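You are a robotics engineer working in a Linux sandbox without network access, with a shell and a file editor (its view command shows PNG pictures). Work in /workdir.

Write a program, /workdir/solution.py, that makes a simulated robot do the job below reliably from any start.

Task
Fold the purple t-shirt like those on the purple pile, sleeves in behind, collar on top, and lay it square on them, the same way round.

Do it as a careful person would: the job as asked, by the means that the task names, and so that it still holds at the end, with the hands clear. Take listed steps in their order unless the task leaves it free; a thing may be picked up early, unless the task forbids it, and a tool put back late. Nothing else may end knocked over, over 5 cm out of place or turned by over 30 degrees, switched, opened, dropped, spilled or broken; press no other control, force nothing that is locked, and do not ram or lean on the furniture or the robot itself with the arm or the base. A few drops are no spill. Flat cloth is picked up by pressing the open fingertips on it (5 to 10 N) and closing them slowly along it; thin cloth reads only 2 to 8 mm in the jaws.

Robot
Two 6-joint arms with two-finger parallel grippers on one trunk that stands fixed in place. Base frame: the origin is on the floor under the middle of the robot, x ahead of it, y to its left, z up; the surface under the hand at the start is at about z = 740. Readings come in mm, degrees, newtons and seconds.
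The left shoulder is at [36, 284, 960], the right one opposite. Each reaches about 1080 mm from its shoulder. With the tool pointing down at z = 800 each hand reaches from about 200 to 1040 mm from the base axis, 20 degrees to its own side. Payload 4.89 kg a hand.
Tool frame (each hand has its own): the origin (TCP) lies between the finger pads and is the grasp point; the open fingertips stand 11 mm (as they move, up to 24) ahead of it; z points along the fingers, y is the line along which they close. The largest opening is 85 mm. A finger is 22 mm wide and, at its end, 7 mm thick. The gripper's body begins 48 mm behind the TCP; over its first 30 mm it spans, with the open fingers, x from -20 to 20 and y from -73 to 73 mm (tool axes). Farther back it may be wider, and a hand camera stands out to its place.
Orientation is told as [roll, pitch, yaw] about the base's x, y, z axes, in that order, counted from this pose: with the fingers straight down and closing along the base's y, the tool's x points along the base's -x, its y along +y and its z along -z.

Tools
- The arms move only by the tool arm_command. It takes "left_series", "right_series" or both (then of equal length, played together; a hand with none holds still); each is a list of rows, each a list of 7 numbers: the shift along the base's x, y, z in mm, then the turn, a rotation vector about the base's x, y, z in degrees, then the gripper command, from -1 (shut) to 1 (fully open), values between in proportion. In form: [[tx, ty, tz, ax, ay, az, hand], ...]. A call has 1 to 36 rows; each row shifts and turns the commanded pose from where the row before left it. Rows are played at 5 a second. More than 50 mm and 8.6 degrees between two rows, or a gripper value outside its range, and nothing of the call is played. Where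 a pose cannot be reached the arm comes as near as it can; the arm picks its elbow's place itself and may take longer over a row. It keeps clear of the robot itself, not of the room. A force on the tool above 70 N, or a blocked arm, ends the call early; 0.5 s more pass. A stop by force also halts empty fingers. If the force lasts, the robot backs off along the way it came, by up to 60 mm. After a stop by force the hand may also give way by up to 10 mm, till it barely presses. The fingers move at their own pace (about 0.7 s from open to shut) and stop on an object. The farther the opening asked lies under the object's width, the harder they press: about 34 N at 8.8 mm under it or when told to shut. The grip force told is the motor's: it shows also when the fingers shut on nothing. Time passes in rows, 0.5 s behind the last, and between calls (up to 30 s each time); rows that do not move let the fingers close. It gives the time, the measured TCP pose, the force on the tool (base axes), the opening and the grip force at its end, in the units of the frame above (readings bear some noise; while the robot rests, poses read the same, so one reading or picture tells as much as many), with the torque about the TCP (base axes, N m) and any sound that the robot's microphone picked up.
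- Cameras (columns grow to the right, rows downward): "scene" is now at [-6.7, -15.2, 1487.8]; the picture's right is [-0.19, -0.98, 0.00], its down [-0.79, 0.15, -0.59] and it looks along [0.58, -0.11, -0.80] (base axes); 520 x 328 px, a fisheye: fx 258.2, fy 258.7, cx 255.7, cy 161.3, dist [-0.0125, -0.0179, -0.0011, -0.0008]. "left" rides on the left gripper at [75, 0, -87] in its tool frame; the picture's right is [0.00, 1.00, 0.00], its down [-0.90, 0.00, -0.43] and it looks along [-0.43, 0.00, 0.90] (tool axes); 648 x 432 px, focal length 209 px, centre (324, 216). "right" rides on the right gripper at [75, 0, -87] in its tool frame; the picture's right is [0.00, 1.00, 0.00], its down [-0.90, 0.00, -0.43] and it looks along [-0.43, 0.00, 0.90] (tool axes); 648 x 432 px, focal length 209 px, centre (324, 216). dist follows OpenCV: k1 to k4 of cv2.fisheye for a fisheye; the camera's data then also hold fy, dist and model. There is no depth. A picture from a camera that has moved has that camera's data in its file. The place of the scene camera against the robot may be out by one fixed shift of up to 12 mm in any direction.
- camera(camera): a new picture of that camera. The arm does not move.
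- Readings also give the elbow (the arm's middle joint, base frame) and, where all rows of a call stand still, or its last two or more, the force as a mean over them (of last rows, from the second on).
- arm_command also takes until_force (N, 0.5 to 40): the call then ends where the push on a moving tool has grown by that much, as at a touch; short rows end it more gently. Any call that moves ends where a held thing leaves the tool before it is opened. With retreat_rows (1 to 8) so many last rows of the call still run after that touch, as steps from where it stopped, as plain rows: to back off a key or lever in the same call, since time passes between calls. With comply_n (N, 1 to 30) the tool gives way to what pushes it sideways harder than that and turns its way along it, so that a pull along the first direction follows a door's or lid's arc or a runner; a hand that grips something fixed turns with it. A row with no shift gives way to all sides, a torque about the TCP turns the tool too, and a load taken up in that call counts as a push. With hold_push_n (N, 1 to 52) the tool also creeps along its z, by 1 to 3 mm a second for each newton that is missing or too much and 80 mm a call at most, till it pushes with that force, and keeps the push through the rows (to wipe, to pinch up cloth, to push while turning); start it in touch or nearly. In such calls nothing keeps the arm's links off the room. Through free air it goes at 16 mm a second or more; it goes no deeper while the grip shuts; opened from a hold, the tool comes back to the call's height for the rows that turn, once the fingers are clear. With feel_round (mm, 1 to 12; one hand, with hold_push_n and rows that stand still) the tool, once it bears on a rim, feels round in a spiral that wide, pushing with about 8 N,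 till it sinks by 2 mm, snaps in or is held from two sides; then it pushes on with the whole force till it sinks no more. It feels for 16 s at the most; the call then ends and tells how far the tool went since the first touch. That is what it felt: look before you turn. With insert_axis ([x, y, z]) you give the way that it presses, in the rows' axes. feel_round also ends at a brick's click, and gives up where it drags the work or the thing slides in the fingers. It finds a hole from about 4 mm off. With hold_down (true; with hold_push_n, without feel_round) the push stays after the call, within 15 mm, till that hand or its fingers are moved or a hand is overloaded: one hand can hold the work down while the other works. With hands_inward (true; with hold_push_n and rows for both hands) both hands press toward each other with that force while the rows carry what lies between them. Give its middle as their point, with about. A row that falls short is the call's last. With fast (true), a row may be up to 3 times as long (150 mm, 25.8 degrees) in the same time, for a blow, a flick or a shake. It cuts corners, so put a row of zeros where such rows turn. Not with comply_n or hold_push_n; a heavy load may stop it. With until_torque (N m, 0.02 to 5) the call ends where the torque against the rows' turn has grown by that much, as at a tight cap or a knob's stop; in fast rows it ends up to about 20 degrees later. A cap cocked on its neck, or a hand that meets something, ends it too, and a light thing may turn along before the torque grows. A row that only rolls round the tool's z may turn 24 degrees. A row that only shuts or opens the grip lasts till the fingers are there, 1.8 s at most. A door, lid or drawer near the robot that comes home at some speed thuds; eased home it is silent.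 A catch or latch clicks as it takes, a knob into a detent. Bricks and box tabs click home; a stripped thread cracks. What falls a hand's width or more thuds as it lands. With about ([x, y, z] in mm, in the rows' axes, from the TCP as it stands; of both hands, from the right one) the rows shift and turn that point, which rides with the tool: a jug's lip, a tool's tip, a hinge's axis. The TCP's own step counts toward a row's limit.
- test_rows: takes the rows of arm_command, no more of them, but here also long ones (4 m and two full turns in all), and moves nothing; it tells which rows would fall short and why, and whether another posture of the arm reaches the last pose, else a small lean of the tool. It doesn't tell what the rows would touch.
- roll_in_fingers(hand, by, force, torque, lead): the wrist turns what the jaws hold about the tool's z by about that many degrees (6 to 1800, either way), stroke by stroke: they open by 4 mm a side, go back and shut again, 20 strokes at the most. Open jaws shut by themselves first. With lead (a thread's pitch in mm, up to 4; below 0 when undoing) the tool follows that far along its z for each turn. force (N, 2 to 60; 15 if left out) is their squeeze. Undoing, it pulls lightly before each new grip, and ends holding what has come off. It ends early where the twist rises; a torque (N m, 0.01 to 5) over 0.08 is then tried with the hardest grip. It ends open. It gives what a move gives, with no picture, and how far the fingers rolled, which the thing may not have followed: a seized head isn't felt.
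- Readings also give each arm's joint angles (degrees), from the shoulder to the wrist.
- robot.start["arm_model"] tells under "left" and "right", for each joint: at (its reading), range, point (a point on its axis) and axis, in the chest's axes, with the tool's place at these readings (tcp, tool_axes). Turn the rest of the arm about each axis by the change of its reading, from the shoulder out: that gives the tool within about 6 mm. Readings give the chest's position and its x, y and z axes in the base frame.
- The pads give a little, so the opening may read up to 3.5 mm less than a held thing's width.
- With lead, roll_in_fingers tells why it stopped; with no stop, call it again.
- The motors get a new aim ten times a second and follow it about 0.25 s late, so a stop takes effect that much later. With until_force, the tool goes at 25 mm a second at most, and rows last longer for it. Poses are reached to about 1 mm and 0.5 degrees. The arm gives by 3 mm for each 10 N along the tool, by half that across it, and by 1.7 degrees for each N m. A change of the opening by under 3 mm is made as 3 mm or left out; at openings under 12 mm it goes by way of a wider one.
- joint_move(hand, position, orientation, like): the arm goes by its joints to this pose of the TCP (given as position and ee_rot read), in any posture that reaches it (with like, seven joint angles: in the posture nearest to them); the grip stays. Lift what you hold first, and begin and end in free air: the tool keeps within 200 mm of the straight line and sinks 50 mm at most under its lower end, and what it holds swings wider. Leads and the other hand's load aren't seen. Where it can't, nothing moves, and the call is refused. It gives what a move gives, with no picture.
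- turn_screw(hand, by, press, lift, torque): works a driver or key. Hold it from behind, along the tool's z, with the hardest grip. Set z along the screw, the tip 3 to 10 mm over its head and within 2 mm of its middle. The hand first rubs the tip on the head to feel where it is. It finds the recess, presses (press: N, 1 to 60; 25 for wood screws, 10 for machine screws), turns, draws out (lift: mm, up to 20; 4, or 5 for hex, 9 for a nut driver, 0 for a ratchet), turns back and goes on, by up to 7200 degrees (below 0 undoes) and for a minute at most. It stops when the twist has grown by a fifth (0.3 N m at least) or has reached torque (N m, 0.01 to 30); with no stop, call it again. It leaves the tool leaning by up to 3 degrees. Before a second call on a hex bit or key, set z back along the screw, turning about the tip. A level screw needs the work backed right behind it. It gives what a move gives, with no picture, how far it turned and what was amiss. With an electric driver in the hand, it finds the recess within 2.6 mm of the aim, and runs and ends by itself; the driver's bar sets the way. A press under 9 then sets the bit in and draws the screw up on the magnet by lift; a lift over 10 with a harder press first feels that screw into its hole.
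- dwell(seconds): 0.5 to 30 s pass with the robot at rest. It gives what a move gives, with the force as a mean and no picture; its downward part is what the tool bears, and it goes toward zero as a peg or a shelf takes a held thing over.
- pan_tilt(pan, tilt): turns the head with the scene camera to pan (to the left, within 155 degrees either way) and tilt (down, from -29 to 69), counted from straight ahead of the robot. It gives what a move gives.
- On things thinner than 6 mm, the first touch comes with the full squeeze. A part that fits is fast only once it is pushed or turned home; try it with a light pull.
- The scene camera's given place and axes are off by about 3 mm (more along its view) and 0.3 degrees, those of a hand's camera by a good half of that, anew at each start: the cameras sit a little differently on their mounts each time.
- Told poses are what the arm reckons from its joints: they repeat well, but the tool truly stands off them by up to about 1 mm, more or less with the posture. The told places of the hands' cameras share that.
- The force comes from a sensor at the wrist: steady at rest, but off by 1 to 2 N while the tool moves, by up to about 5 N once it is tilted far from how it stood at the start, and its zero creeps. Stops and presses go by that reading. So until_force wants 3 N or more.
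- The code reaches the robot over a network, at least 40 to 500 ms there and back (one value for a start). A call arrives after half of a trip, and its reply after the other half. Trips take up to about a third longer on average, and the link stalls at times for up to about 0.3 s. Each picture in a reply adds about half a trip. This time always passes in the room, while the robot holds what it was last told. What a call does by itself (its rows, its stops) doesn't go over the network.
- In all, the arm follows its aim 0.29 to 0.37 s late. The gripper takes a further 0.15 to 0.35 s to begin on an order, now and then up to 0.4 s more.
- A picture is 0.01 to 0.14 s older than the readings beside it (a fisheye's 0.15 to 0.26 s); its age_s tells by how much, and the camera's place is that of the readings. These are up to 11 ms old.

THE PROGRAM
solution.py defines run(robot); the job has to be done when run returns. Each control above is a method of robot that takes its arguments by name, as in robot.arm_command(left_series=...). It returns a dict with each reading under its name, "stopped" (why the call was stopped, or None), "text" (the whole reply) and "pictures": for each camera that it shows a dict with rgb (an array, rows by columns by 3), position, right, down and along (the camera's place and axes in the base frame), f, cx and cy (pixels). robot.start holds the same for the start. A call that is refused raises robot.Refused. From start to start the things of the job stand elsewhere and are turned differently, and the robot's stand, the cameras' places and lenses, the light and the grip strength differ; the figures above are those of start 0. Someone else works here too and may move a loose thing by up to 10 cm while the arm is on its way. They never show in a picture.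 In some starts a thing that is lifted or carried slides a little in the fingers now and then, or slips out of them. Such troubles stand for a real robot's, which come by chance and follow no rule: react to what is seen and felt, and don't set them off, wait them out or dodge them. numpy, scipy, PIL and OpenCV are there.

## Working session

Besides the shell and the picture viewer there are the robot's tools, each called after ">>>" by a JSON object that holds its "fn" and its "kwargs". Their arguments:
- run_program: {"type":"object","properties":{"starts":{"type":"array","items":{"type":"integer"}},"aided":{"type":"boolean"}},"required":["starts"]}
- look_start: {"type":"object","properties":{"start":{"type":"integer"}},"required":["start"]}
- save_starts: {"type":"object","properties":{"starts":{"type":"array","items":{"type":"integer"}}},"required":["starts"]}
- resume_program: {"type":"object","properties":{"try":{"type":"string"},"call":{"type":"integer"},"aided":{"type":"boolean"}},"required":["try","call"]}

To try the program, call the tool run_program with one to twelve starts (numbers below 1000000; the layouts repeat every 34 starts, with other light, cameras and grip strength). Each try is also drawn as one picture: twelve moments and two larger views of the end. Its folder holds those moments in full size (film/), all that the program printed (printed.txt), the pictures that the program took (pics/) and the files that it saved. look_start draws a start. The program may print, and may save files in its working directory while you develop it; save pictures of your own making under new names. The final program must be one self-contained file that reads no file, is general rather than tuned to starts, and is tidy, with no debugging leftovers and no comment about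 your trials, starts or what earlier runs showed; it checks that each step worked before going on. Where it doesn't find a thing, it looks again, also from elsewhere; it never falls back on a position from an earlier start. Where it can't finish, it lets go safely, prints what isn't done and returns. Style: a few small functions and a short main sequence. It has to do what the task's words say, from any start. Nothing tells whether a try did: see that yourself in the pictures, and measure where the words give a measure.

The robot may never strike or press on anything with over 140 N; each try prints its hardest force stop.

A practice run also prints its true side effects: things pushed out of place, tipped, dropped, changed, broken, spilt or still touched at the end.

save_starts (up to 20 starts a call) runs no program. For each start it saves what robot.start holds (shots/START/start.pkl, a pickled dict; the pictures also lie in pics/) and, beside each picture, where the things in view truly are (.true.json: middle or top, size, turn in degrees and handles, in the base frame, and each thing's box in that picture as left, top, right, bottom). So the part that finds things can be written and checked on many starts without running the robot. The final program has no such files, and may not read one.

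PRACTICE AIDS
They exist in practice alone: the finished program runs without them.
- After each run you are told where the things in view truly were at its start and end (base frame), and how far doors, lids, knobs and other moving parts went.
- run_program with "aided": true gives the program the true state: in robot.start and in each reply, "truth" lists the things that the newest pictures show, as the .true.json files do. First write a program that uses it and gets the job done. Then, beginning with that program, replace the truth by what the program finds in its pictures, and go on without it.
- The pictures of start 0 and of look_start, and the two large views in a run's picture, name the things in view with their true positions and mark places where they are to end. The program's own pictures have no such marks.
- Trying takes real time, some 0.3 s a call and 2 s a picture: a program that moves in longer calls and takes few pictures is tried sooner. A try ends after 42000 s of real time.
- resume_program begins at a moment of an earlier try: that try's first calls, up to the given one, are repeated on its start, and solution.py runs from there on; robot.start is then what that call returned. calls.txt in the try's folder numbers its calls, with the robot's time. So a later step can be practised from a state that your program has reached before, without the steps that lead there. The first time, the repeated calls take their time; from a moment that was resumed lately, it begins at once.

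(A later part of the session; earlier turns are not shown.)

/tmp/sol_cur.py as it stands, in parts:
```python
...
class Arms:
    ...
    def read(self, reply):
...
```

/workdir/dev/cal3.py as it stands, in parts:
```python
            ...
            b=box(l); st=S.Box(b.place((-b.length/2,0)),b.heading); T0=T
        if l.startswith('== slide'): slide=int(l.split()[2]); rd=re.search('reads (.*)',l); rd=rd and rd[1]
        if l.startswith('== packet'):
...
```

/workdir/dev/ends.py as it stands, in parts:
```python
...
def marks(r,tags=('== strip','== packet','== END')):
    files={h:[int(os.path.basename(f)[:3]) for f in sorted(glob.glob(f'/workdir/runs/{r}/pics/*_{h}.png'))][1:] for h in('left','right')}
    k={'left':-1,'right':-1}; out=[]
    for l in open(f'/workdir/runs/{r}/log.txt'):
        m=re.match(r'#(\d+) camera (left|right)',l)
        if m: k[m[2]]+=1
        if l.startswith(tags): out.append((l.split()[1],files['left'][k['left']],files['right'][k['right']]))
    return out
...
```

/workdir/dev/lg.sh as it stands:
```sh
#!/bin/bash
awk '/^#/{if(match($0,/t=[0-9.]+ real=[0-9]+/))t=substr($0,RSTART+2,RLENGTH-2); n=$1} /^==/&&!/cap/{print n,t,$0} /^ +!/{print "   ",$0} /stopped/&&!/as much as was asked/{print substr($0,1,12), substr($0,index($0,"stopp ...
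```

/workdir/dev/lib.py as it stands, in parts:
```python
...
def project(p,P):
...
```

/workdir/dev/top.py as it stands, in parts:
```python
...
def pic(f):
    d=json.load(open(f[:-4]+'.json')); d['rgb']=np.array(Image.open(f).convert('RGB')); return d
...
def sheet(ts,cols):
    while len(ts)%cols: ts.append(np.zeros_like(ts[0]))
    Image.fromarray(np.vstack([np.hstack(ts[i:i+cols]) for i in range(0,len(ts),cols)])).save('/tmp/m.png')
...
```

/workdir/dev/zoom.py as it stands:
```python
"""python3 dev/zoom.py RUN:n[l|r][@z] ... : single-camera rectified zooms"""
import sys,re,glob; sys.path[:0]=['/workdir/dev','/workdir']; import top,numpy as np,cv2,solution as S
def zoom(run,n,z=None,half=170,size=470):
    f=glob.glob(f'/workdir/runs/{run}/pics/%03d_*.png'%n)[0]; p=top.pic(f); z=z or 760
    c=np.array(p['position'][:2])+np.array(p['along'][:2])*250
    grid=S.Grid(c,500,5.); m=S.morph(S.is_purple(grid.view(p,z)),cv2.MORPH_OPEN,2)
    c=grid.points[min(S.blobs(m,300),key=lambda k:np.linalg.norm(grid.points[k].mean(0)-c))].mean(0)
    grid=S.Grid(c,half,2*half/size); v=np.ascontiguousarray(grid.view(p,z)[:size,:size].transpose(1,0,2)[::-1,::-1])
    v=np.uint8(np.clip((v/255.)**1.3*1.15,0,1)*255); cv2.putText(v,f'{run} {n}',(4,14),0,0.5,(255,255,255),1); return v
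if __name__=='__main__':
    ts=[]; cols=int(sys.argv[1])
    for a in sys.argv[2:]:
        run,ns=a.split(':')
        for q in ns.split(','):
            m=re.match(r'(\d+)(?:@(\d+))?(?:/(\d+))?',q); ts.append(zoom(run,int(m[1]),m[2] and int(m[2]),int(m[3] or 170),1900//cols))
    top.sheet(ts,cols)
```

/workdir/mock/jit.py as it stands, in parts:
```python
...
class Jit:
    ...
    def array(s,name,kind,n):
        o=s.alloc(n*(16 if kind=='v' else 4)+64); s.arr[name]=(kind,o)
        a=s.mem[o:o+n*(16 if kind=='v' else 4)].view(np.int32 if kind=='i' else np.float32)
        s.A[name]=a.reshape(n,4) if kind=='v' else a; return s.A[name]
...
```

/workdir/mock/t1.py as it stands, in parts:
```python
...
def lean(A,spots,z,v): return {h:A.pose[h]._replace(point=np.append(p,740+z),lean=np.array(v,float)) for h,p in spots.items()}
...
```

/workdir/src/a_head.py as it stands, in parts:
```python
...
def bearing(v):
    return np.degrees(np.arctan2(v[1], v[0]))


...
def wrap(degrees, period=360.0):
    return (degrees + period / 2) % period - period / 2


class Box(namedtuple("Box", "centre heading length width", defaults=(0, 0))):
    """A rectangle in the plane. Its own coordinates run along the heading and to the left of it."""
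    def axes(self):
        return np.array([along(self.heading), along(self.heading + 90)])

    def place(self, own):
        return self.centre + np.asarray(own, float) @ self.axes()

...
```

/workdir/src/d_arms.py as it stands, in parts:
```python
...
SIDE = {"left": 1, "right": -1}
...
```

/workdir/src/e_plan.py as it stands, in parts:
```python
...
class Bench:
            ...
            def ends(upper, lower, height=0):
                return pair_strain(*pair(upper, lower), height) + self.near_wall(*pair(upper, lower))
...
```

```bash
cd /workdir; for s in 236 208; do echo "--- $s"; dev/lg.sh 021_start$s 135 | grep -v "print pixels"; done; grep -n -A22 "^#133 " runs/021_start232/log.txt | cut -c1-260; cat dev/cyc.py dev/marks.py
```

```text
--- 236
#10 30.7/70 LOOK area 33843.75 print 25.0 support 250 Box(([1012.7, -518.6]), 124.56)
#10 30.7/70 holds [(9.2, 510)]
#15 51.9/433 lay 2.3 Box(([1005.7, -149.1]), 210) -1 -1 289.33
#22 68.1/680 LOOK area 103212.5 print 3706.25 support 178 Box(([ 622.8, -177.6]), -5.77)
#22 68.1/680 holds [(12.1, 490), (13.9, 510), (17.6, 400), (18.4, 510)]
#27 81.9/816 lay 10.0 Box(([ 581.5, -432. ]), 45) 1 1 265.10
#34 96.2/965 LOOK area 134456.25 print 4168.75 support 642 Box(([ 518.6, -461.5]), 27.19)
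#34 96.2/965 side 1 [0.5 0.4 1.3 1.8 2.4 0.3]
#34 96.2/965 side -1 [0.6 0.3 2.5 1.8 0.7 0.3]
#34 96.2/965 holds [(1.7, 455), (7.4, 400), (10.2, 510), (12.6, 510), (17.5, 490)]
#39 114.5/1131 lay 11.3 Box(([952.7, -96.1]), 225) -1 -1 297.64
#46 131.1/1307 LOOK area 167962.5 print 4918.75 support 1199 Box(([ 645.8, -381.8]), 46.55)
#46 131.1/1307 side 1 [0. 0. 0.5 0.5 0. 0. ]
#46 131.1/1307 side -1 [0. 0. 0.4 0.5 0. 0. ]
#46 131.1/1307 plan 10.45 Box(([1005.7, -432. ]), 130) 1 ['left', 'right']
#48 145.7/1444 op1 reads [3.6, 4.0]
#55 164.9/1664 crease 0.06 -131 bent 1.1
#55 164.9/1664 second: nape [460. 87.] 0.87 seam 245 hem -1 tip [368. 259.] creases 0.05
#55 164.9/1664 grips ('left', 'right') [366. 138. 21. 38.] [ 356. -114. 21. -19.]
#64 190.0/2051 strip Box(([ 867.1, -249.9]), 131.49, length=463.02, width=202.08) out 12.0 off [231.7 7.9] widths [205. 206. 202. 201. 
#66 203.3/2311 slide 300 held {'left': array([438.5, -80.9]), 'right': array([431.9, 76. ])} op3 reads {'left': 3.6, 'right': 6.7} op2 
#69 208.7/2532 hem 674.08 None
#76 220.1/2829 faults: moon [-40. 28.] turn 4 out 11 creases 0.07
#76 220.1/2829 packet Box(([ 744. , -124.6]), 310.54, length=226.77, width=215.07) ['its collar is out of place']
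#76 220.1/2829 TROUBLE the shirt is not folded square
#83 228.7/2840 LOOK area 48400.0 print 5175.0 support 196 Box(([531.2, 154.6]), 318.88)
#85 241.6/3115 apart reads [6.3, 4.8]
#87 247.6/3273 TROUBLE the cloth slipped
#98 269.0/3603 LOOK area 61093.75 print 3218.75 support 178 Box(([ 446.9, -528.3]), 366.17)
#98 269.0/3603 holds [(10.1, 510), (11.6, 510)]
#103 285.9/3971 lay 5.4 Box(([ 546.1, -396.6]), 45) 1 1 284.70
#110 303.1/4313 LOOK area 91750.0 print 4875.0 support 536 Box(([ 340.3, -337.1]), -11.14)
#110 303.1/4313 holds [(2.5, 455), (9.1, 400), (10.7, 510), (10.7, 510), (11.7, 510)]
#115 321.3/4607 lay 7.6 Box(([952.7, -96.1]), 225) -1 -1 191.71
#122 336.2/4881 LOOK area 134487.5 print 4256.25 support 735 Box(([ 681.5, -425.6]), 49.54)
#122 336.2/4881 side 1 [0. 0. 0.1 0.1 1.4 0.9]
#122 336.2/4881 side -1 [0.5 0. 1.4 0.1 6.7 0.9]
#122 336.2/4881 holds [(4.1, 400), (4.9, 490), (10.4, 510), (11.2, 455), (11.5, 510)]
#127 356.8/5278 lay 6.4 Box(([ 599.2, -449.7]), 45) 1 1 432.92
#134 373.0/5439 LOOK area 143262.5 print 4818.75 support 992 Box(([ 838.6, -484.5]), 142.38)
#134 373.0/5439 side 1 [0.1 0. 0.4 0.8 0.4 0.1]
#134 373.0/5439 side -1 [0. 0. 0.6 0.8 0. 0.1]
#134 373.0/5439 plan 9.61 Box(([ 882. , -591.1]), 130) -1 ['left', 'right']
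#136 385.1/5560 op1 reads [4.0, 3.6]
#143 399.3/5742 crease -0.00 109 bent 1.3
#143 399.3/5742 second: nape [458. 111.] 0.96 seam 240 hem -14 tip [ 340. -257.] creases 0.00
#143 399.3/5742 grips ('left', 'right') [ 333. -144. 8. -19.] [338. 121. 8. -0.]
#152 424.3/5878 strip Box(([ 740.1, -428.1]), 131.19, length=460.52, width=209.75) out 18.0 off [230.1 1.7] widths [224. 214. 211. 207.
#154 436.8/5982 slide 300 held {'left': array([431.5, -84.3]), 'right': array([432.6, 81. ])} op3 reads {'left': 7.6, 'right': 6.1} op2
#157 442.2/6051 hem 666.90 None
#164 453.4/6165 faults: moon [-49. 5.] turn -1 out 12 creases 0.04
#164 453.4/6165 packet Box(([ 622.7, -299.5]), 310.27, length=226.16, width=220.06) []
#166 457.9/6171 pile Box(([ 453.1, -485.5]), 318.95, length=211.94, width=198.04)
#166 457.9/6171 corners {'left': array([112.2, 82. ]), 'right': array([111.8, -82. ])}
#168 467.3/6248 op4 reads [9.7, 9.2]
#177 485.4/6430 faults: moon [-47. 13.] turn 1 out 18 creases 0.11
#177 485.4/6430 END ['a part sticks out']
#180 492.4/6436 side view [26 27 26 26 26 26 27 28 28 31 36 37 36 36 25 20 20 48 50 47 43 37 32 3 0] 49.0
#183 501.8/6472 patted
#187 508.5/6477 faults: moon [-48. 14.] turn 1 out 18 creases 0.09
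#187 508.5/6477 END ['a part sticks out']
#190 515.5/6484 side view [26 27 27 26 27 27 27 28 28 29 33 33 32 31 26 20 20 25 47 45 41 35 30 2 0] 46.0
#190 515.5/6484 after pat ['a part sticks out']
--- 208
#10 23.3/52 LOOK area 34612.5 print 987.5 support 284 Box(([847.1, 82.5]), 165.29)
#10 23.3/52 holds [(8.4, 510), (9.7, 510)]
#15 43.4/355 lay 0.1 Box(([773., 80.]), 150) -1 -1 298.89
#22 59.8/585 LOOK area 112875.0 print 4850.0 support 444 Box(([554. , 356.2]), 300.37)
#22 59.8/585 holds [(7.6, 490), (7.6, 490), (10.0, 400), (10.8, 510), (11.2, 400)]
#27 80.5/806 lay 0.7 Box(([773., 105.]), 150) -1 -1 275.54
#34 100.0/985 LOOK area 123250.0 print 4443.75 support 405 Box(([870.1, 72.5]), 168.66)
#34 100.0/985 side 1 [1.5 1.6 4.4 1.2 4.7 0.5]
#34 100.0/985 side -1 [0.9 0.4 1.7 1.2 0.1 0.5]
#34 100.0/985 holds [(4.3, 455), (9.0, 400), (11.4, 510), (12.1, 510), (12.6, 510)]
#39 119.9/1239 lay 1.3 Box(([348., 305.]), -15) 1 1 363.53
#46 133.8/1390 LOOK area 162068.75 print 4881.25 support 983 Box(([726.1, 177.9]), 153.42)
#46 133.8/1390 side 1 [0.6 0. 1.6 1.4 0.9 0.1]
#46 133.8/1390 side -1 [0.3 0. 1.4 1.4 0.2 0.1]
#46 133.8/1390 holds [(3.4, 455), (3.5, 490), (4.4, 400), (5.3, 400), (9.9, 510)]
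#51 150.2/1555 lay 0.3 Box(([498., 480.]), -75) 1 1 214.72
#58 166.4/1838 LOOK area 157218.75 print 4862.5 support 807 Box(([577.3, 67.2]), 100.68)
#58 166.4/1838 side 1 [0. 0. 1.1 0.2 0.6 0. ]
#58 166.4/1838 side -1 [0.1 0. 0.9 0.2 0.1 0. ]
#58 166.4/1838 plan 1.09 Box(([723., 5.]), 160) -1 ['left', 'right']
#60 179.1/2027 op1 reads [2.9, 3.3]
#67 193.9/2317 crease 0.00 107 bent 3.7
#67 193.9/2317 second: nape [449. 101.] 0.87 seam 249 hem -8 tip [ 356. -237.] creases 0.00
#67 193.9/2317 grips ('left', 'right') [ 341. -122. 14. -35.] [338. 109. 14. 16.]
#76 213.0/2697 strip Box(([519.2, 73.9]), 161.71, length=452.73, width=201.10) out 19.0 off [226.8 -0.5] widths [221. 202. 204. 201. 20
#78 223.0/2849 slide 0 held {'left': array([423.7, -78.9]), 'right': array([428.2, 82.7])} op3 reads {'left': 3.5, 'right': 4.4} op2 si
#81 225.9/2958 hem 662.66 None
#88 235.9/3168 faults: moon [-27. -16.] turn 3 out 22 creases 0.08
#88 235.9/3168 packet Box(([640.7, 32.3]), 339.89, length=216.85, width=216.09) ['a part sticks out']
#88 235.9/3168 TROUBLE the shirt is not folded square
#95 244.2/3177 LOOK area 48825.0 print 4406.25 support 156 Box(([292.8, 92.1]), 348.89)
#97 255.7/3452 apart reads [4.0, 5.5]
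#100 261.9/3629 lay 1.1 Box(([748., 330.]), 210) -1 -1 189.94
#107 276.6/3974 LOOK area 116862.5 print 4768.75 support 388 Box(([420.9, 78.5]), 31.44)
#107 276.6/3974 side 1 [0.1 0. 1.8 1.2 0.4 0.3]
#107 276.6/3974 side -1 [0. 1.5 1.7 1.2 1.1 0.3]
#107 276.6/3974 holds [(3.5, 400), (8.1, 490), (10.4, 510), (10.7, 510), (11.1, 510)]
#112 293.3/4257 lay 0.0 Box(([398., 330.]), -15) 1 1 458.02
#119 307.1/4412 LOOK area 130562.5 print 5031.25 support 652 Box(([464.2, 101.2]), 89.36)
#119 307.1/4412 side 1 [0.7 0. 0.5 0.3 0.6 0.3]
#119 307.1/4412 side -1 [0. 0. 1.1 0.3 0. 0.3]
#119 307.1/4412 plan 1.09 Box(([723., 5.]), 160) -1 ['left', 'right']
#121 319.4/4586 op1 reads [3.5, 3.3]
#128 334.5/5025 crease -0.04 96 bent 12.8
#128 334.5/5025 TROUBLE the first side is not folded straight
#135 342.4/5034 LOOK area 122000.0 print 0.0 support 797 Box(([737.3, -23.6]), 156.54)
244:#133 camera scene
245-== print pixels 6
246-== lay 19.2 Box(centre=array([ 389.4, -294. ]), heading=45, length=0, width=0) 1 1 393.8469949260268
247-#134 arm_co  t=340.3 real=5008 l(251 -154 771|0 -0 64|F 1 -1 0|o 3.2) r(529 -434 772|-0 0 142|F 0 2 1|o 2.9) 
248-     T 622 -337 745 | 682 -369 761 | 546 -55 747 | 365 -114 722 N 287 -132 709 {'centre': [448.0, -249.0, 747.0], 'corners': [[535.0, -55.0, 747.0], [234.0, -180.0, 753.0], [598.0, -453.0, 751.0], [685.0, -363.0, 752.0]], 'top_z': 779.0, 'lies_open': 0.52}
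249-#135 arm_co  t=341.9 real=5060 l(251 -154 771|0 -0 64|F -0 -0 1|o 33.9) r(529 -433 772|-0 0 142|F 1 0 0|o 33.6) 
250-     T 622 -336 744 | 682 -368 759 | 546 -55 747 | 365 -114 722 N 318 -158 690 {'centre': [449.0, -249.0, 743.0], 'corners': [[546.0, -55.0, 747.0], [242.0, -186.0, 674.0], [599.0, -452.0, 744.0], [685.0, -363.0, 750.0]], 'top_z': 778.0, 'lies_open': 0.51}
251-#136 arm_co  t=343.2 real=5097 l(251 -154 886|0 0 64|F -1 0 0|o 33.9) r(529 -434 888|0 0 142|F 0 0 -1|o 33.6) 
252-     T 622 -336 744 | 682 -368 760 | 546 -55 747 | 365 -114 722 N 317 -158 690 {'centre': [449.0, -249.0, 742.0], 'corners': [[534.0, -55.0, 746.0], [239.0, -183.0, 676.0], [598.0, -453.0, 743.0], [685.0, -363.0, 751.0]], 'top_z': 778.0, 'lies_open': 0.51}
253-#137 arm_co  t=348.1 real=5115 l(545 -9 1192|-0 -0 -90|F -1 -0 0|o 85.1) r(545 -268 1191|0 -0 90|F 0 0 -1|o 85.1) 
254-#138 camera left
255-#139 camera right
256-#140 camera scene
257-== LOOK area 82218.75 print 2556.25 support 446 Box(centre=array([ 553.2, -504.6]), heading=125.50688269755648, length=0, width=0)
258-#141 arm_co  t=352.2 real=5122 l(439 450 1182|-0 0 -0|F -1 -0 -0|o 85.1) r(546 -268 1192|0 -0 90|F 0 0 -1|o 85.1) 
259-#142 arm_co  t=357.4 real=5126 l(440 451 1182|0 0 -0|F -1 0 -0|o 85.1) r(860 -567 754|-0 0 -56|F 1 1 -0|o 85.1) 
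260-#143 arm_co  t=361.5 real=5232 l(440 451 1182|0 0 -0|F -1 -0 0|o 85.1) r(656 -341 753|-0 -0 -56|F 1 0 -1|o 85.1) 
261-     T 296 -244 651 | 243 -290 718 | 345 -110 384 | 317 -172 286 N 298 -274 232 {'centre': [329.0, -257.0, 440.0], 'corners': [[284.0, -143.0, 421.0], [295.0, -343.0, 683.0], [388.0, -354.0, 649.0], [340.0, -106.0, 394.0]], 'top_z': 723.0, 'lies_open': 0.1
262-#144 arm_co  t=363.1 real=5270 l(440 451 1182|0 0 -0|F -0 -1 0|o 85.1) r(670 -362 892|0 -0 -56|F 0 0 -1|o 85.1) 
263-     T 309 -131 10 | 167 -264 11 | 331 -96 1 | 332 -218 9 N 323 -335 2 {'centre': [317.0, -253.0, 27.0], 'corners': [[167.0, -231.0, 15.0], [361.0, -383.0, 4.0], [427.0, -325.0, 10.0], [326.0, -93.0, 11.0]], 'top_z': 82.0, 'lies_open': 0.2}
264-#145 arm_co  t=367.8 real=5279 l(440 451 1182|0 0 -0|F -1 -0 0|o 85.1) r(589 -212 1013|0 0 90|F 1 0 -1|o 85.1) 
265-     T 309 -131 10 | 167 -264 10 | 331 -96 1 | 332 -218 9 N 323 -335 2 {'centre': [317.0, -253.0, 27.0], 'corners': [[167.0, -231.0, 15.0], [361.0, -383.0, 4.0], [427.0, -325.0, 10.0], [326.0, -93.0, 11.0]], 'top_z': 82.0, 'lies_open': 0.2}
266-#146 camera right
"""python3 dev/cyc.py COLS RUNGLOB... : every LOOK with table, pile and the pinch that followed"""
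import sys,glob,os,re; sys.path[:0]=['/workdir/dev','/workdir']
import top,ends,numpy as np,cv2,solution as S
from scipy.spatial.transform import Rotation as R
def events(r):
    out=[]
    for l in open(f'/workdir/runs/{r}/log.txt'):
        if l.startswith('== LOOK'): out.append(dict(pinch=None,what='',T=T)); prev=None
        if l.startswith('     T'): T=l
        if not out: continue
        e=out[-1]
        if l.startswith('== holds'): e['what']=l[9:].split(')')[0].strip('[( ')
        if l.startswith('== plan'): e['what']='FOLD'
        if l.startswith('== apart'): e['what']='APART'
        m=re.findall(r'[lr]\((.*?)\|(.*?)\|F.*?\|o ([-\d.]+)\)',l)
        if l.startswith('#') and len(m)==2 and e['pinch'] is None and all(float(q[2])<15 for q in m):
            e['pinch']=[np.array(q[0].split(),float)+22*R.from_euler('xyz',np.array(q[1].split(),float),degrees=True).apply([0,0,-1]) for q in m]; e['reads']=[q[2] for q in m]
    return out
def tiles(r,size,half=330):
    ts=[]; d='/workdir/runs/'+r
    for (t,a,b),e in zip(ends.marks(r,('== LOOK',)),events(r)):
        ps=[top.pic(glob.glob(f'{d}/pics/%03d_*.png'%n)[0]) for n in (a,b)]
        c=np.array(eval('{'+e['T'].split('{',1)[1])['centre'][:2]); grid=S.Grid(c,half,2*half/size)
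        vs=[grid.view(p,745) for p in ps]; w=np.linalg.norm(grid.points-ps[0]['position'][:2],axis=-1)<np.linalg.norm(grid.points-ps[1]['position'][:2],axis=-1)
        v=np.ascontiguousarray(np.where(w[...,None],vs[0],vs[1])[:size,:size])
        for p,col in zip(e['pinch'] or [],((0,255,255),(255,0,0))): cv2.circle(v,tuple(int(x) for x in grid.pixels(p[:2])),5,col,2)
        for k,q in enumerate(e['T'].strip()[2:].split(' N ')[0].split('|')):
            if len(q.split())==3: cv2.circle(v,tuple(int(x) for x in grid.pixels(np.array(q.split()[:2],float))),2,(0,255,0) if k<2 else (255,255,0),-1)
        v=np.ascontiguousarray(v.transpose(1,0,2)[::-1,::-1]); cv2.putText(v,f"{r[9:]} {a} {e['what']} {' '.join(e.get('reads',[]))}",(4,14),0,0.42,(255,255,255),1); ts.append(v)
    return ts
if __name__=='__main__':
    cols=int(sys.argv[1]); ts=[]
    for g in sys.argv[2:]:
        for d in sorted(glob.glob('/workdir/runs/'+g)):
            t=tiles(os.path.basename(d),1800//cols); ts+=t+[np.zeros_like(t[0])]*(-len(t)%cols)
    top.sheet(ts,cols)
"""python3 dev/marks.py COLS TAG[,TAG] RUNGLOB... : zoomed views at every log mark (crease, strip, packet, END, LOOK)"""
import sys,glob,os; sys.path[:0]=['/workdir/dev','/workdir']
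import zoom,top,ends,numpy as np
cols=int(sys.argv[1]); tags=sys.argv[2].split(','); ts=[]
P={'crease':(0,745,300),'strip':(0,748,270),'packet':(1,760,170),'END':(1,795,170),'LOOK':(0,745,320),'pile':(1,775,170)}
for g in sys.argv[3:]:
    for d in sorted(glob.glob('/workdir/runs/'+g)):
        r=os.path.basename(d)
        for t,a,b in ends.marks(r,tuple('== '+t for t in tags)):
            i,z,half=P[t]; ts.append(zoom.zoom(r,(a,b)[i],z,half,1560//cols))
top.sheet(ts,cols)
```

```bash
cd /workdir; rm -f /tmp/m.png; python3 dev/marks.py 4 crease "021_start*"
```

```text
(no output)
```

View /tmp/m.png

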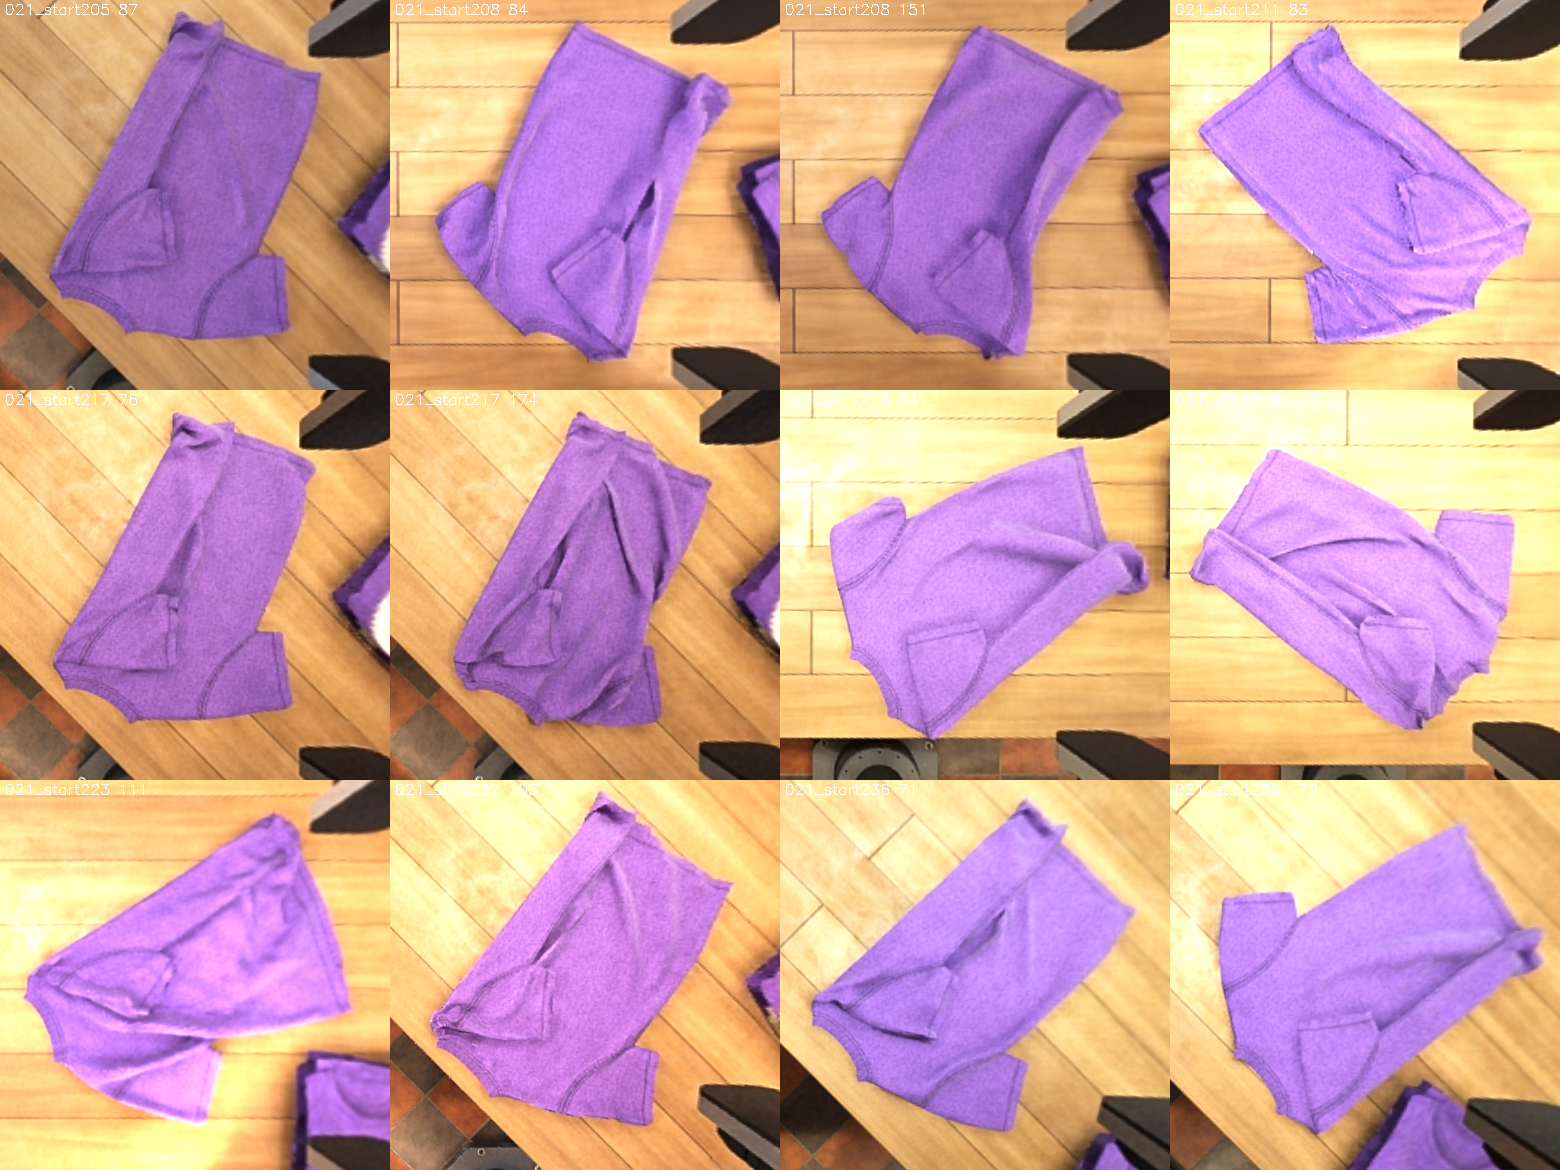

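```bash
cd /workdir; rm -f /tmp/m.png; python3 dev/marks.py 4 strip,packet "021_start*"
```

```text
(no output)
```

View /tmp/m.png

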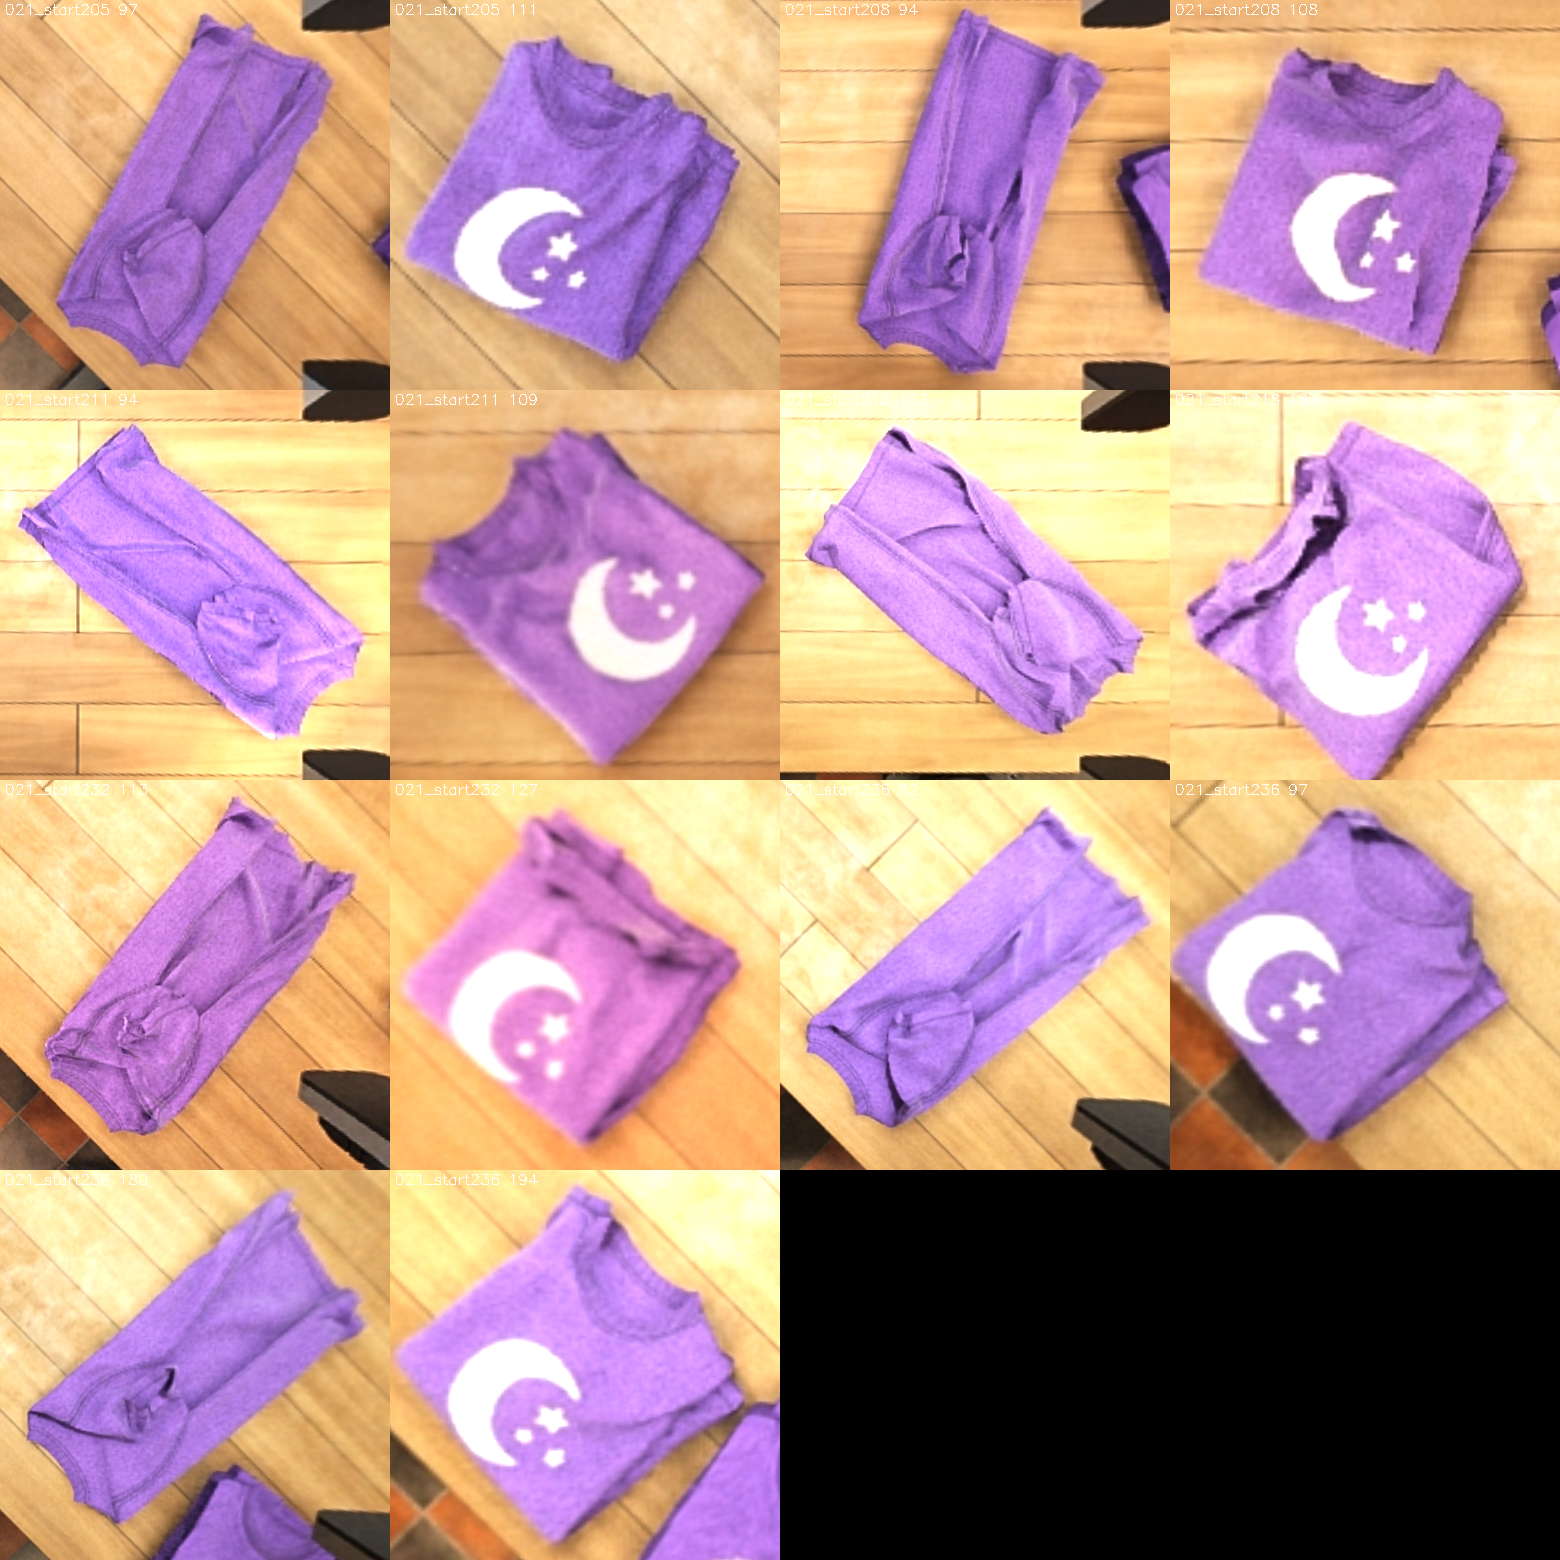

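```bash
cd /workdir; cat dev/ends.py dev/zoom.py dev/top.py; python3 - <<'E'
import glob,re,sys
sys.path[:0]=['/workdir']
import numpy as np,solution as S
from scipy.spatial.transform import Rotation as R
np.set_printoptions(suppress=True,precision=0,linewidth=200)
for f in sorted(glob.glob('runs/01[678]_*/log.txt')+glob.glob('runs/021_*/log.txt')):
    L=open(f).read().split('\n')
    for i,l in enumerate(L):
        if not l.startswith('== plan'): continue
        m=re.search(r"\[(.*?)\]\), heading=(-?\d+).*\) (-?1) \['(\w+)'",l); c=np.array(eval('['+m[1]+']')); h=float(m[2]); side=int(m[3]); sh=m[4]; B=S.Box(c,h)
        j=next((k for k in range(i,min(i+14,len(L))) if L[k].startswith('== op1')),None)
        if j is None: continue
        k=next(k for k in range(j,len(L)) if L[k].startswith('#') and all(float(x)>15 for x in re.findall(r'o ([-\d.]+)\)',L[k])[:2]))
        P=re.findall(r'[lr]\((.*?)\|(.*?)\|F',L[k]); P=P if sh=='left' else P[::-1]; out=''
        for p,r in P:
            Rm=R.from_euler('xyz',np.array(r.split(),float),degrees=True); z=Rm.apply([0,0,-1]); y=Rm.apply([0,1,0]); ln=np.degrees(np.arcsin(B.axes()@z[:2]))*(1,side)
            out+=' lean(a,b) %4.0f %4.0f close %4.0f |'%(*ln,S.wrap(S.bearing(y)-h,180)*side)
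        s=next((x for x in L[k:k+30] if x.startswith('== second')),''); cr=next((x for x in L[k:k+30] if x.startswith('== crease')),'')
        print(f[5:-8],'A' if side*S.SIDE[sh]>0 else 'B',L[j][12:],out,cr[10:],'|',re.sub(r' tip.*?\]','',s[11:]).replace('  ',' '))
E
```

```text
"""python3 dev/ends.py BATCH starts : strip, packet, and both views on the pile"""
import sys,glob,os,re; sys.path[:0]=['/workdir/dev','/workdir']
import zoom,top,numpy as np
def marks(r,tags=('== strip','== packet','== END')):
    files={h:[int(os.path.basename(f)[:3]) for f in sorted(glob.glob(f'/workdir/runs/{r}/pics/*_{h}.png'))][1:] for h in('left','right')}
    k={'left':-1,'right':-1}; out=[]
    for l in open(f'/workdir/runs/{r}/log.txt'):
        m=re.match(r'#(\d+) camera (left|right)',l)
        if m: k[m[2]]+=1
        if l.startswith(tags): out.append((l.split()[1],files['left'][k['left']],files['right'][k['right']]))
    return out
if __name__=='__main__':
    ts=[]
    for n in sys.argv[2:]:
        r='%s_start%s'%(sys.argv[1],n); M={t:(a,b) for t,a,b in marks(r)}
        for t,i,z,half in(('strip',0,748,270),('packet',1,760,170),('END',0,795,170),('END',1,795,170)):
            ts.append(zoom.zoom(r,M[t][i],z,half,475) if t in M else np.zeros((475,475,3),np.uint8))
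    top.sheet(ts,4)
"""python3 dev/zoom.py RUN:n[l|r][@z] ... : single-camera rectified zooms"""
import sys,re,glob; sys.path[:0]=['/workdir/dev','/workdir']; import top,numpy as np,cv2,solution as S
def zoom(run,n,z=None,half=170,size=470):
    f=glob.glob(f'/workdir/runs/{run}/pics/%03d_*.png'%n)[0]; p=top.pic(f); z=z or 760
    c=np.array(p['position'][:2])+np.array(p['along'][:2])*250
    grid=S.Grid(c,500,5.); m=S.morph(S.is_purple(grid.view(p,z)),cv2.MORPH_OPEN,2)
    c=grid.points[min(S.blobs(m,300),key=lambda k:np.linalg.norm(grid.points[k].mean(0)-c))].mean(0)
    grid=S.Grid(c,half,2*half/size); v=np.ascontiguousarray(grid.view(p,z)[:size,:size].transpose(1,0,2)[::-1,::-1])
    v=np.uint8(np.clip((v/255.)**1.3*1.15,0,1)*255); cv2.putText(v,f'{run} {n}',(4,14),0,0.5,(255,255,255),1); return v
if __name__=='__main__':
    ts=[]; cols=int(sys.argv[1])
    for a in sys.argv[2:]:
        run,ns=a.split(':')
        for q in ns.split(','):
            m=re.match(r'(\d+)(?:@(\d+))?(?:/(\d+))?',q); ts.append(zoom(run,int(m[1]),m[2] and int(m[2]),int(m[3] or 170),1900//cols))
    top.sheet(ts,cols)
"""top views of a run: python3 dev/top.py RUN  -> /tmp/m.png (each hand-camera look, rectified)"""
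import sys,glob,json,os,re,numpy as np,cv2
from PIL import Image
sys.path.insert(0,'/workdir'); import solution as S
def pic(f):
    d=json.load(open(f[:-4]+'.json')); d['rgb']=np.array(Image.open(f).convert('RGB')); return d
def tiles(run,half=300,step=1.5,last=None):
    fs=sorted(glob.glob(f'/workdir/runs/{run}/pics/*_left.png')); out=[]
    for f in fs[-last:] if last else fs:
        n=int(os.path.basename(f)[:3]); g=f.replace('%03d_left'%n,'%03d_right'%(n+1))
        if not os.path.exists(g): continue
        ps=[pic(f),pic(g)]
        c=np.mean([p['position'][:2] for p in ps],0)
        grid=S.Grid(c,500,5.); m=S.morph(S.is_purple(grid.view(ps[0],750))&S.is_purple(grid.view(ps[1],750)),cv2.MORPH_OPEN,2)
        b=S.blobs(m,50)
        if b: c=grid.points[min(b,key=lambda k:np.linalg.norm(grid.points[k].mean(0)-c))].mean(0)
        grid=S.Grid(c,half,step); z=790 if f==fs[-1] and len(sys.argv)>3 else 748
        vs=[grid.view(p,z) for p in ps]; w=np.linalg.norm(grid.points-ps[0]['position'][:2],axis=-1)<np.linalg.norm(grid.points-ps[1]['position'][:2],axis=-1)
        v=np.where(w[...,None],vs[0],vs[1]); v=np.ascontiguousarray(v.transpose(1,0,2)[::-1,::-1])
        cv2.putText(v,f'{run} {n}',(4,14),0,0.45,(255,255,255),1); out.append(v)
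    return out
def sheet(ts,cols):
    while len(ts)%cols: ts.append(np.zeros_like(ts[0]))
    Image.fromarray(np.vstack([np.hstack(ts[i:i+cols]) for i in range(0,len(ts),cols)])).save('/tmp/m.png')
if __name__=='__main__':
    sheet(tiles(sys.argv[1],step=1.2),3)
017_start138 A  [3.5, 1.9]  lean(a,b)    0   -0 close  -17 | lean(a,b)   38  -10 close   75 |  | 
017_start138 B  [2.4, 7.6]  lean(a,b)  -28   15 close   54 | lean(a,b)    0    0 close  -84 |  | 
017_start138 B  [3.5, 4.1]  lean(a,b)    0   25 close  -90 | lean(a,b)    2   22 close    0 | 0.027 -114 bent 3.3 | nape [464. 99.] 0.93 seam 225 hem -14 creases 0.03
017_start141 A  [2.7, 3.1]  lean(a,b)   -0   25 close   88 | lean(a,b)   -4   17 close   -1 | -0.065 121 bent 2.1 | nape [452. 93.] 0.91 seam 235 hem -11 creases 0.043
017_start143 B  [2.8, 2.0]  lean(a,b)  -31   16 close   62 | lean(a,b)    0    0 close  -49 | -0.042 123 bent 1.0 | 
017_start143 A  [3.6, 3.6]  lean(a,b)    0   25 close   90 | lean(a,b)  -13   -1 close    1 | -0.042 123 bent 1.0 | nape [469. 98.] 0.89 seam 257 hem -2 creases 0.022
017_start144 A  [2.1, 2.1]  lean(a,b)    0    0 close   52 | lean(a,b)    0    0 close  -41 | 0.089 -119 bent 2.5 | nape [431. 89.] 0.89 seam 214 hem -6 creases 0.238
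017_start144 A  [2.1, 4.5]  lean(a,b)   -0   25 close  -89 | lean(a,b)  -17  -13 close   -5 | 0.089 -119 bent 2.5 | nape [431. 89.] 0.89 seam 214 hem -6 creases 0.238
017_start144 A  [3.1, 7.3]  lean(a,b)   -0   25 close  -89 | lean(a,b)  -17  -13 close   -1 | 0.039 -121 bent 0.8 | nape [447. 87.] 0.85 seam 233 hem -8 creases 0.146
017_start146 A  [3.2, 5.2]  lean(a,b)   -0   25 close   88 | lean(a,b)   -0   25 close   -2 | -0.023 115 bent 1.8 | nape [465. 94.] 0.85 seam 242 hem -7 creases 0.0
017_start148 A  [3.6, 2.1]  lean(a,b)   -3   -5 close  -27 | lean(a,b)    0   -0 close   64 | -0.005 110 bent 2.0 | 
017_start148 A  [3.6, 3.9]  lean(a,b)   -1   24 close   89 | lean(a,b)   -8   10 close    1 | -0.005 110 bent 2.0 | nape [446. 103.] 0.91 seam 228 hem -20 creases 0.025
017_start155 A  [2.3, 3.7]  lean(a,b)    1   25 close   88 | lean(a,b)   -3  -31 close   -0 | 0.052 -127 bent 0.8 | nape [457. 90.] 0.89 seam 245 hem -9 creases 0.094
017_start165 B  [3.4, 4.2]  lean(a,b)    0   25 close  -88 | lean(a,b)   -1   25 close    2 | 0.014 -118 bent 1.9 | nape [460. 91.] 0.87 seam 243 hem -7 creases 0.011
018_start173 A  [3.2, 3.2]  lean(a,b)   -0   25 close   85 | lean(a,b)  -17  -11 close   -4 | -0.055 124 bent 0.8 | nape [463. 96.] 0.89 seam 250 hem -7 creases 0.037
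018_start173 B  [2.9, 3.6]  lean(a,b)   -0   25 close  -73 | lean(a,b)   -0   25 close    1 | 0.022 -124 bent 1.4 | nape [454. 111.] 0.93 seam 229 hem -12 creases 0.066
018_start176 A  [3.1, 4.1]  lean(a,b)   -1   22 close   88 | lean(a,b)  -23  -23 close   -5 | -0.047 123 bent 1.3 | nape [460. 101.] 0.91 seam 238 hem -20 creases 0.011
018_start181 A  [3.6, 4.0]  lean(a,b)   -0   25 close   89 | lean(a,b)  -12   -4 close    0 | 0.02 -111 bent 2.0 | nape [455. 94.] 0.91 seam 219 hem -24 creases 0.007
018_start181 B  [3.6, 3.6]  lean(a,b)    0   25 close   89 | lean(a,b)   -0   24 close    0 | 0.007 -113 bent 2.0 | nape [457. 94.] 0.89 seam 248 hem -9 creases 0.008
018_start187 B  [3.2, 4.3]  lean(a,b)   -0   26 close  -72 | lean(a,b)    0   25 close   -3 | -0.011 -112 bent 2.9 | nape [448. 97.] 0.91 seam 232 hem -16 creases 0.023
018_start187 A  [2.4, 3.2]  lean(a,b)   -0   25 close   85 | lean(a,b)   -4   15 close   -1 | -0.038 114 bent 1.2 | nape [455. 114.] 0.98 seam 247 hem -12 creases 0.079
018_start191 A  [3.2, 6.1]  lean(a,b)   -0   25 close   88 | lean(a,b)   -3   18 close   -2 | -0.052 118 bent 2.3 | nape [464. 86.] 0.76 seam 231 hem -14 creases 0.0
018_start191 B  [4.0, 3.2]  lean(a,b)    0   25 close  -89 | lean(a,b)   -0   25 close    1 | 0.013 -119 bent 1.7 | nape [457. 95.] 0.89 seam 229 hem -5 creases 0.006
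018_start202 B  [3.2, 3.5]  lean(a,b)   -0   25 close  -43 | lean(a,b)   -0   25 close   -2 | -0.0 120 bent 1.2 | nape [444. 88.] 0.83 seam 224 hem -19 creases 0.021
021_start205 A  [3.1, 3.5]  lean(a,b)    0   25 close  -85 | lean(a,b)  -24  -21 close   -0 | 0.043 -125 bent 0.8 | nape [464. 95.] 0.89 seam 242 hem -1 creases 0.061
021_start208 B  [2.9, 3.3]  lean(a,b)   -0   25 close   88 | lean(a,b)   -0   25 close   -2 | 0.001 107 bent 3.7 | nape [449. 101.] 0.87 seam 249 hem -8 creases 0.008
021_start208 B  [3.5, 3.3]  lean(a,b)   -0   25 close   88 | lean(a,b)   -0   25 close   -3 | -0.043 96 bent 12.8 | 
021_start211 A  [5.3, 3.9]  lean(a,b)   -0   25 close  -89 | lean(a,b)  -14   -2 close    1 | -0.02 117 bent 2.8 | nape [457. 100.] 0.89 seam 242 hem -18 creases 0.118
021_start217 A  [3.3, 3.6]  lean(a,b)   -0   25 close  -89 | lean(a,b)  -21  -21 close   -2 | 0.029 -119 bent 1.4 | nape [466. 87.] 0.87 seam 214 hem -7 creases 0.028
021_start217 A  [2.6, 3.6]  lean(a,b)    0   25 close  -85 | lean(a,b)  -21  -21 close   -2 | 0.026 -125 bent 1.0 | nape [445. 102.] 0.87 seam 233 hem 1 creases 0.236
021_start218 B  [3.3, 5.0]  lean(a,b)    0   25 close  -88 | lean(a,b)    0   25 close    2 | -0.012 111 bent 3.2 | nape [433. 107.] 0.93 seam 217 hem -34 creases 0.034
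021_start218 B  [2.3, 3.6]  lean(a,b)    0   24 close  -52 | lean(a,b)   -0   25 close    3 | 0.039 -128 bent 1.6 | nape [447. 117.] 0.93 seam 229 hem -1 creases 0.107
021_start223 A  [3.2, 3.2]  lean(a,b)    0   25 close  -88 | lean(a,b)   -3  -30 close    3 | 0.069 -132 bent 2.5 | nape [471. 93.] 0.85 seam 268 hem 19 creases 0.323
021_start232 A  [3.5, 3.8]  lean(a,b)   -0   26 close  -89 | lean(a,b)  -22  -25 close   -4 | 0.039 -121 bent 0.6 | nape [448. 92.] 0.89 seam 241 hem -3 creases 0.023
021_start236 A  [3.6, 4.0]  lean(a,b)   -2   23 close   78 | lean(a,b)  -21  -15 close    0 | 0.063 -131 bent 1.1 | nape [460. 87.] 0.87 seam 245 hem -1 creases 0.058
021_start236 B  [4.0, 3.6]  lean(a,b)   -1   24 close   89 | lean(a,b)    0   25 close   -1 | -0.007 109 bent 1.3 | nape [458. 111.] 0.96 seam 240 hem -14 creases 0.005
```

```bash
cd /workdir; cat > /tmp/h1.py <<'E'
import sys,glob,os,re; sys.path[:0]=['/workdir/dev','/workdir']
import top,ends,numpy as np,cv2,solution as S
ts=[]
for d in sorted(glob.glob('/workdir/runs/021_*')):
    r=os.path.basename(d); L=open(d+'/log.txt').read().split('\n')
    st=[l for l in L if l.startswith('== strip')]; sl=[l for l in L if l.startswith('== slide')]
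    for (t,a,b),s,q in zip(ends.marks(r,('== hem',)),st,sl):
        m=re.search(r"\[(.*?)\]\), heading=([-\d.]+), length=([\d.]+)",s); B=S.Box(np.array(eval('['+m[1]+']')),float(m[2])); F=S.Box(B.place((-float(m[3])/2+int(q.split()[2]),0)),B.heading)
        A,Bb=np.mgrid[-70:330:1.3,-170:170:1.3]; pts=np.dstack([F.place(np.dstack([A,Bb])),np.full(A.shape,746.)]).astype(np.float32)
        for n in (a,b):
            p=top.pic(glob.glob(f'{d}/pics/%03d_*.png'%n)[0]); v=cv2.remap(p['rgb'],S.project(p,pts),None,1)
            cv2.rectangle(v,(int(68/1.3),int(70/1.3)),(int(272/1.3),int(298/1.3)),(0,255,0),1); cv2.putText(v,r[9:]+' '+q.split()[2],(4,14),0,0.5,(255,0,0),1); ts.append(v)
top.sheet(ts,6)
E
rm -f /tmp/m.png; python3 /tmp/h1.py
```

```text
(no output)
```

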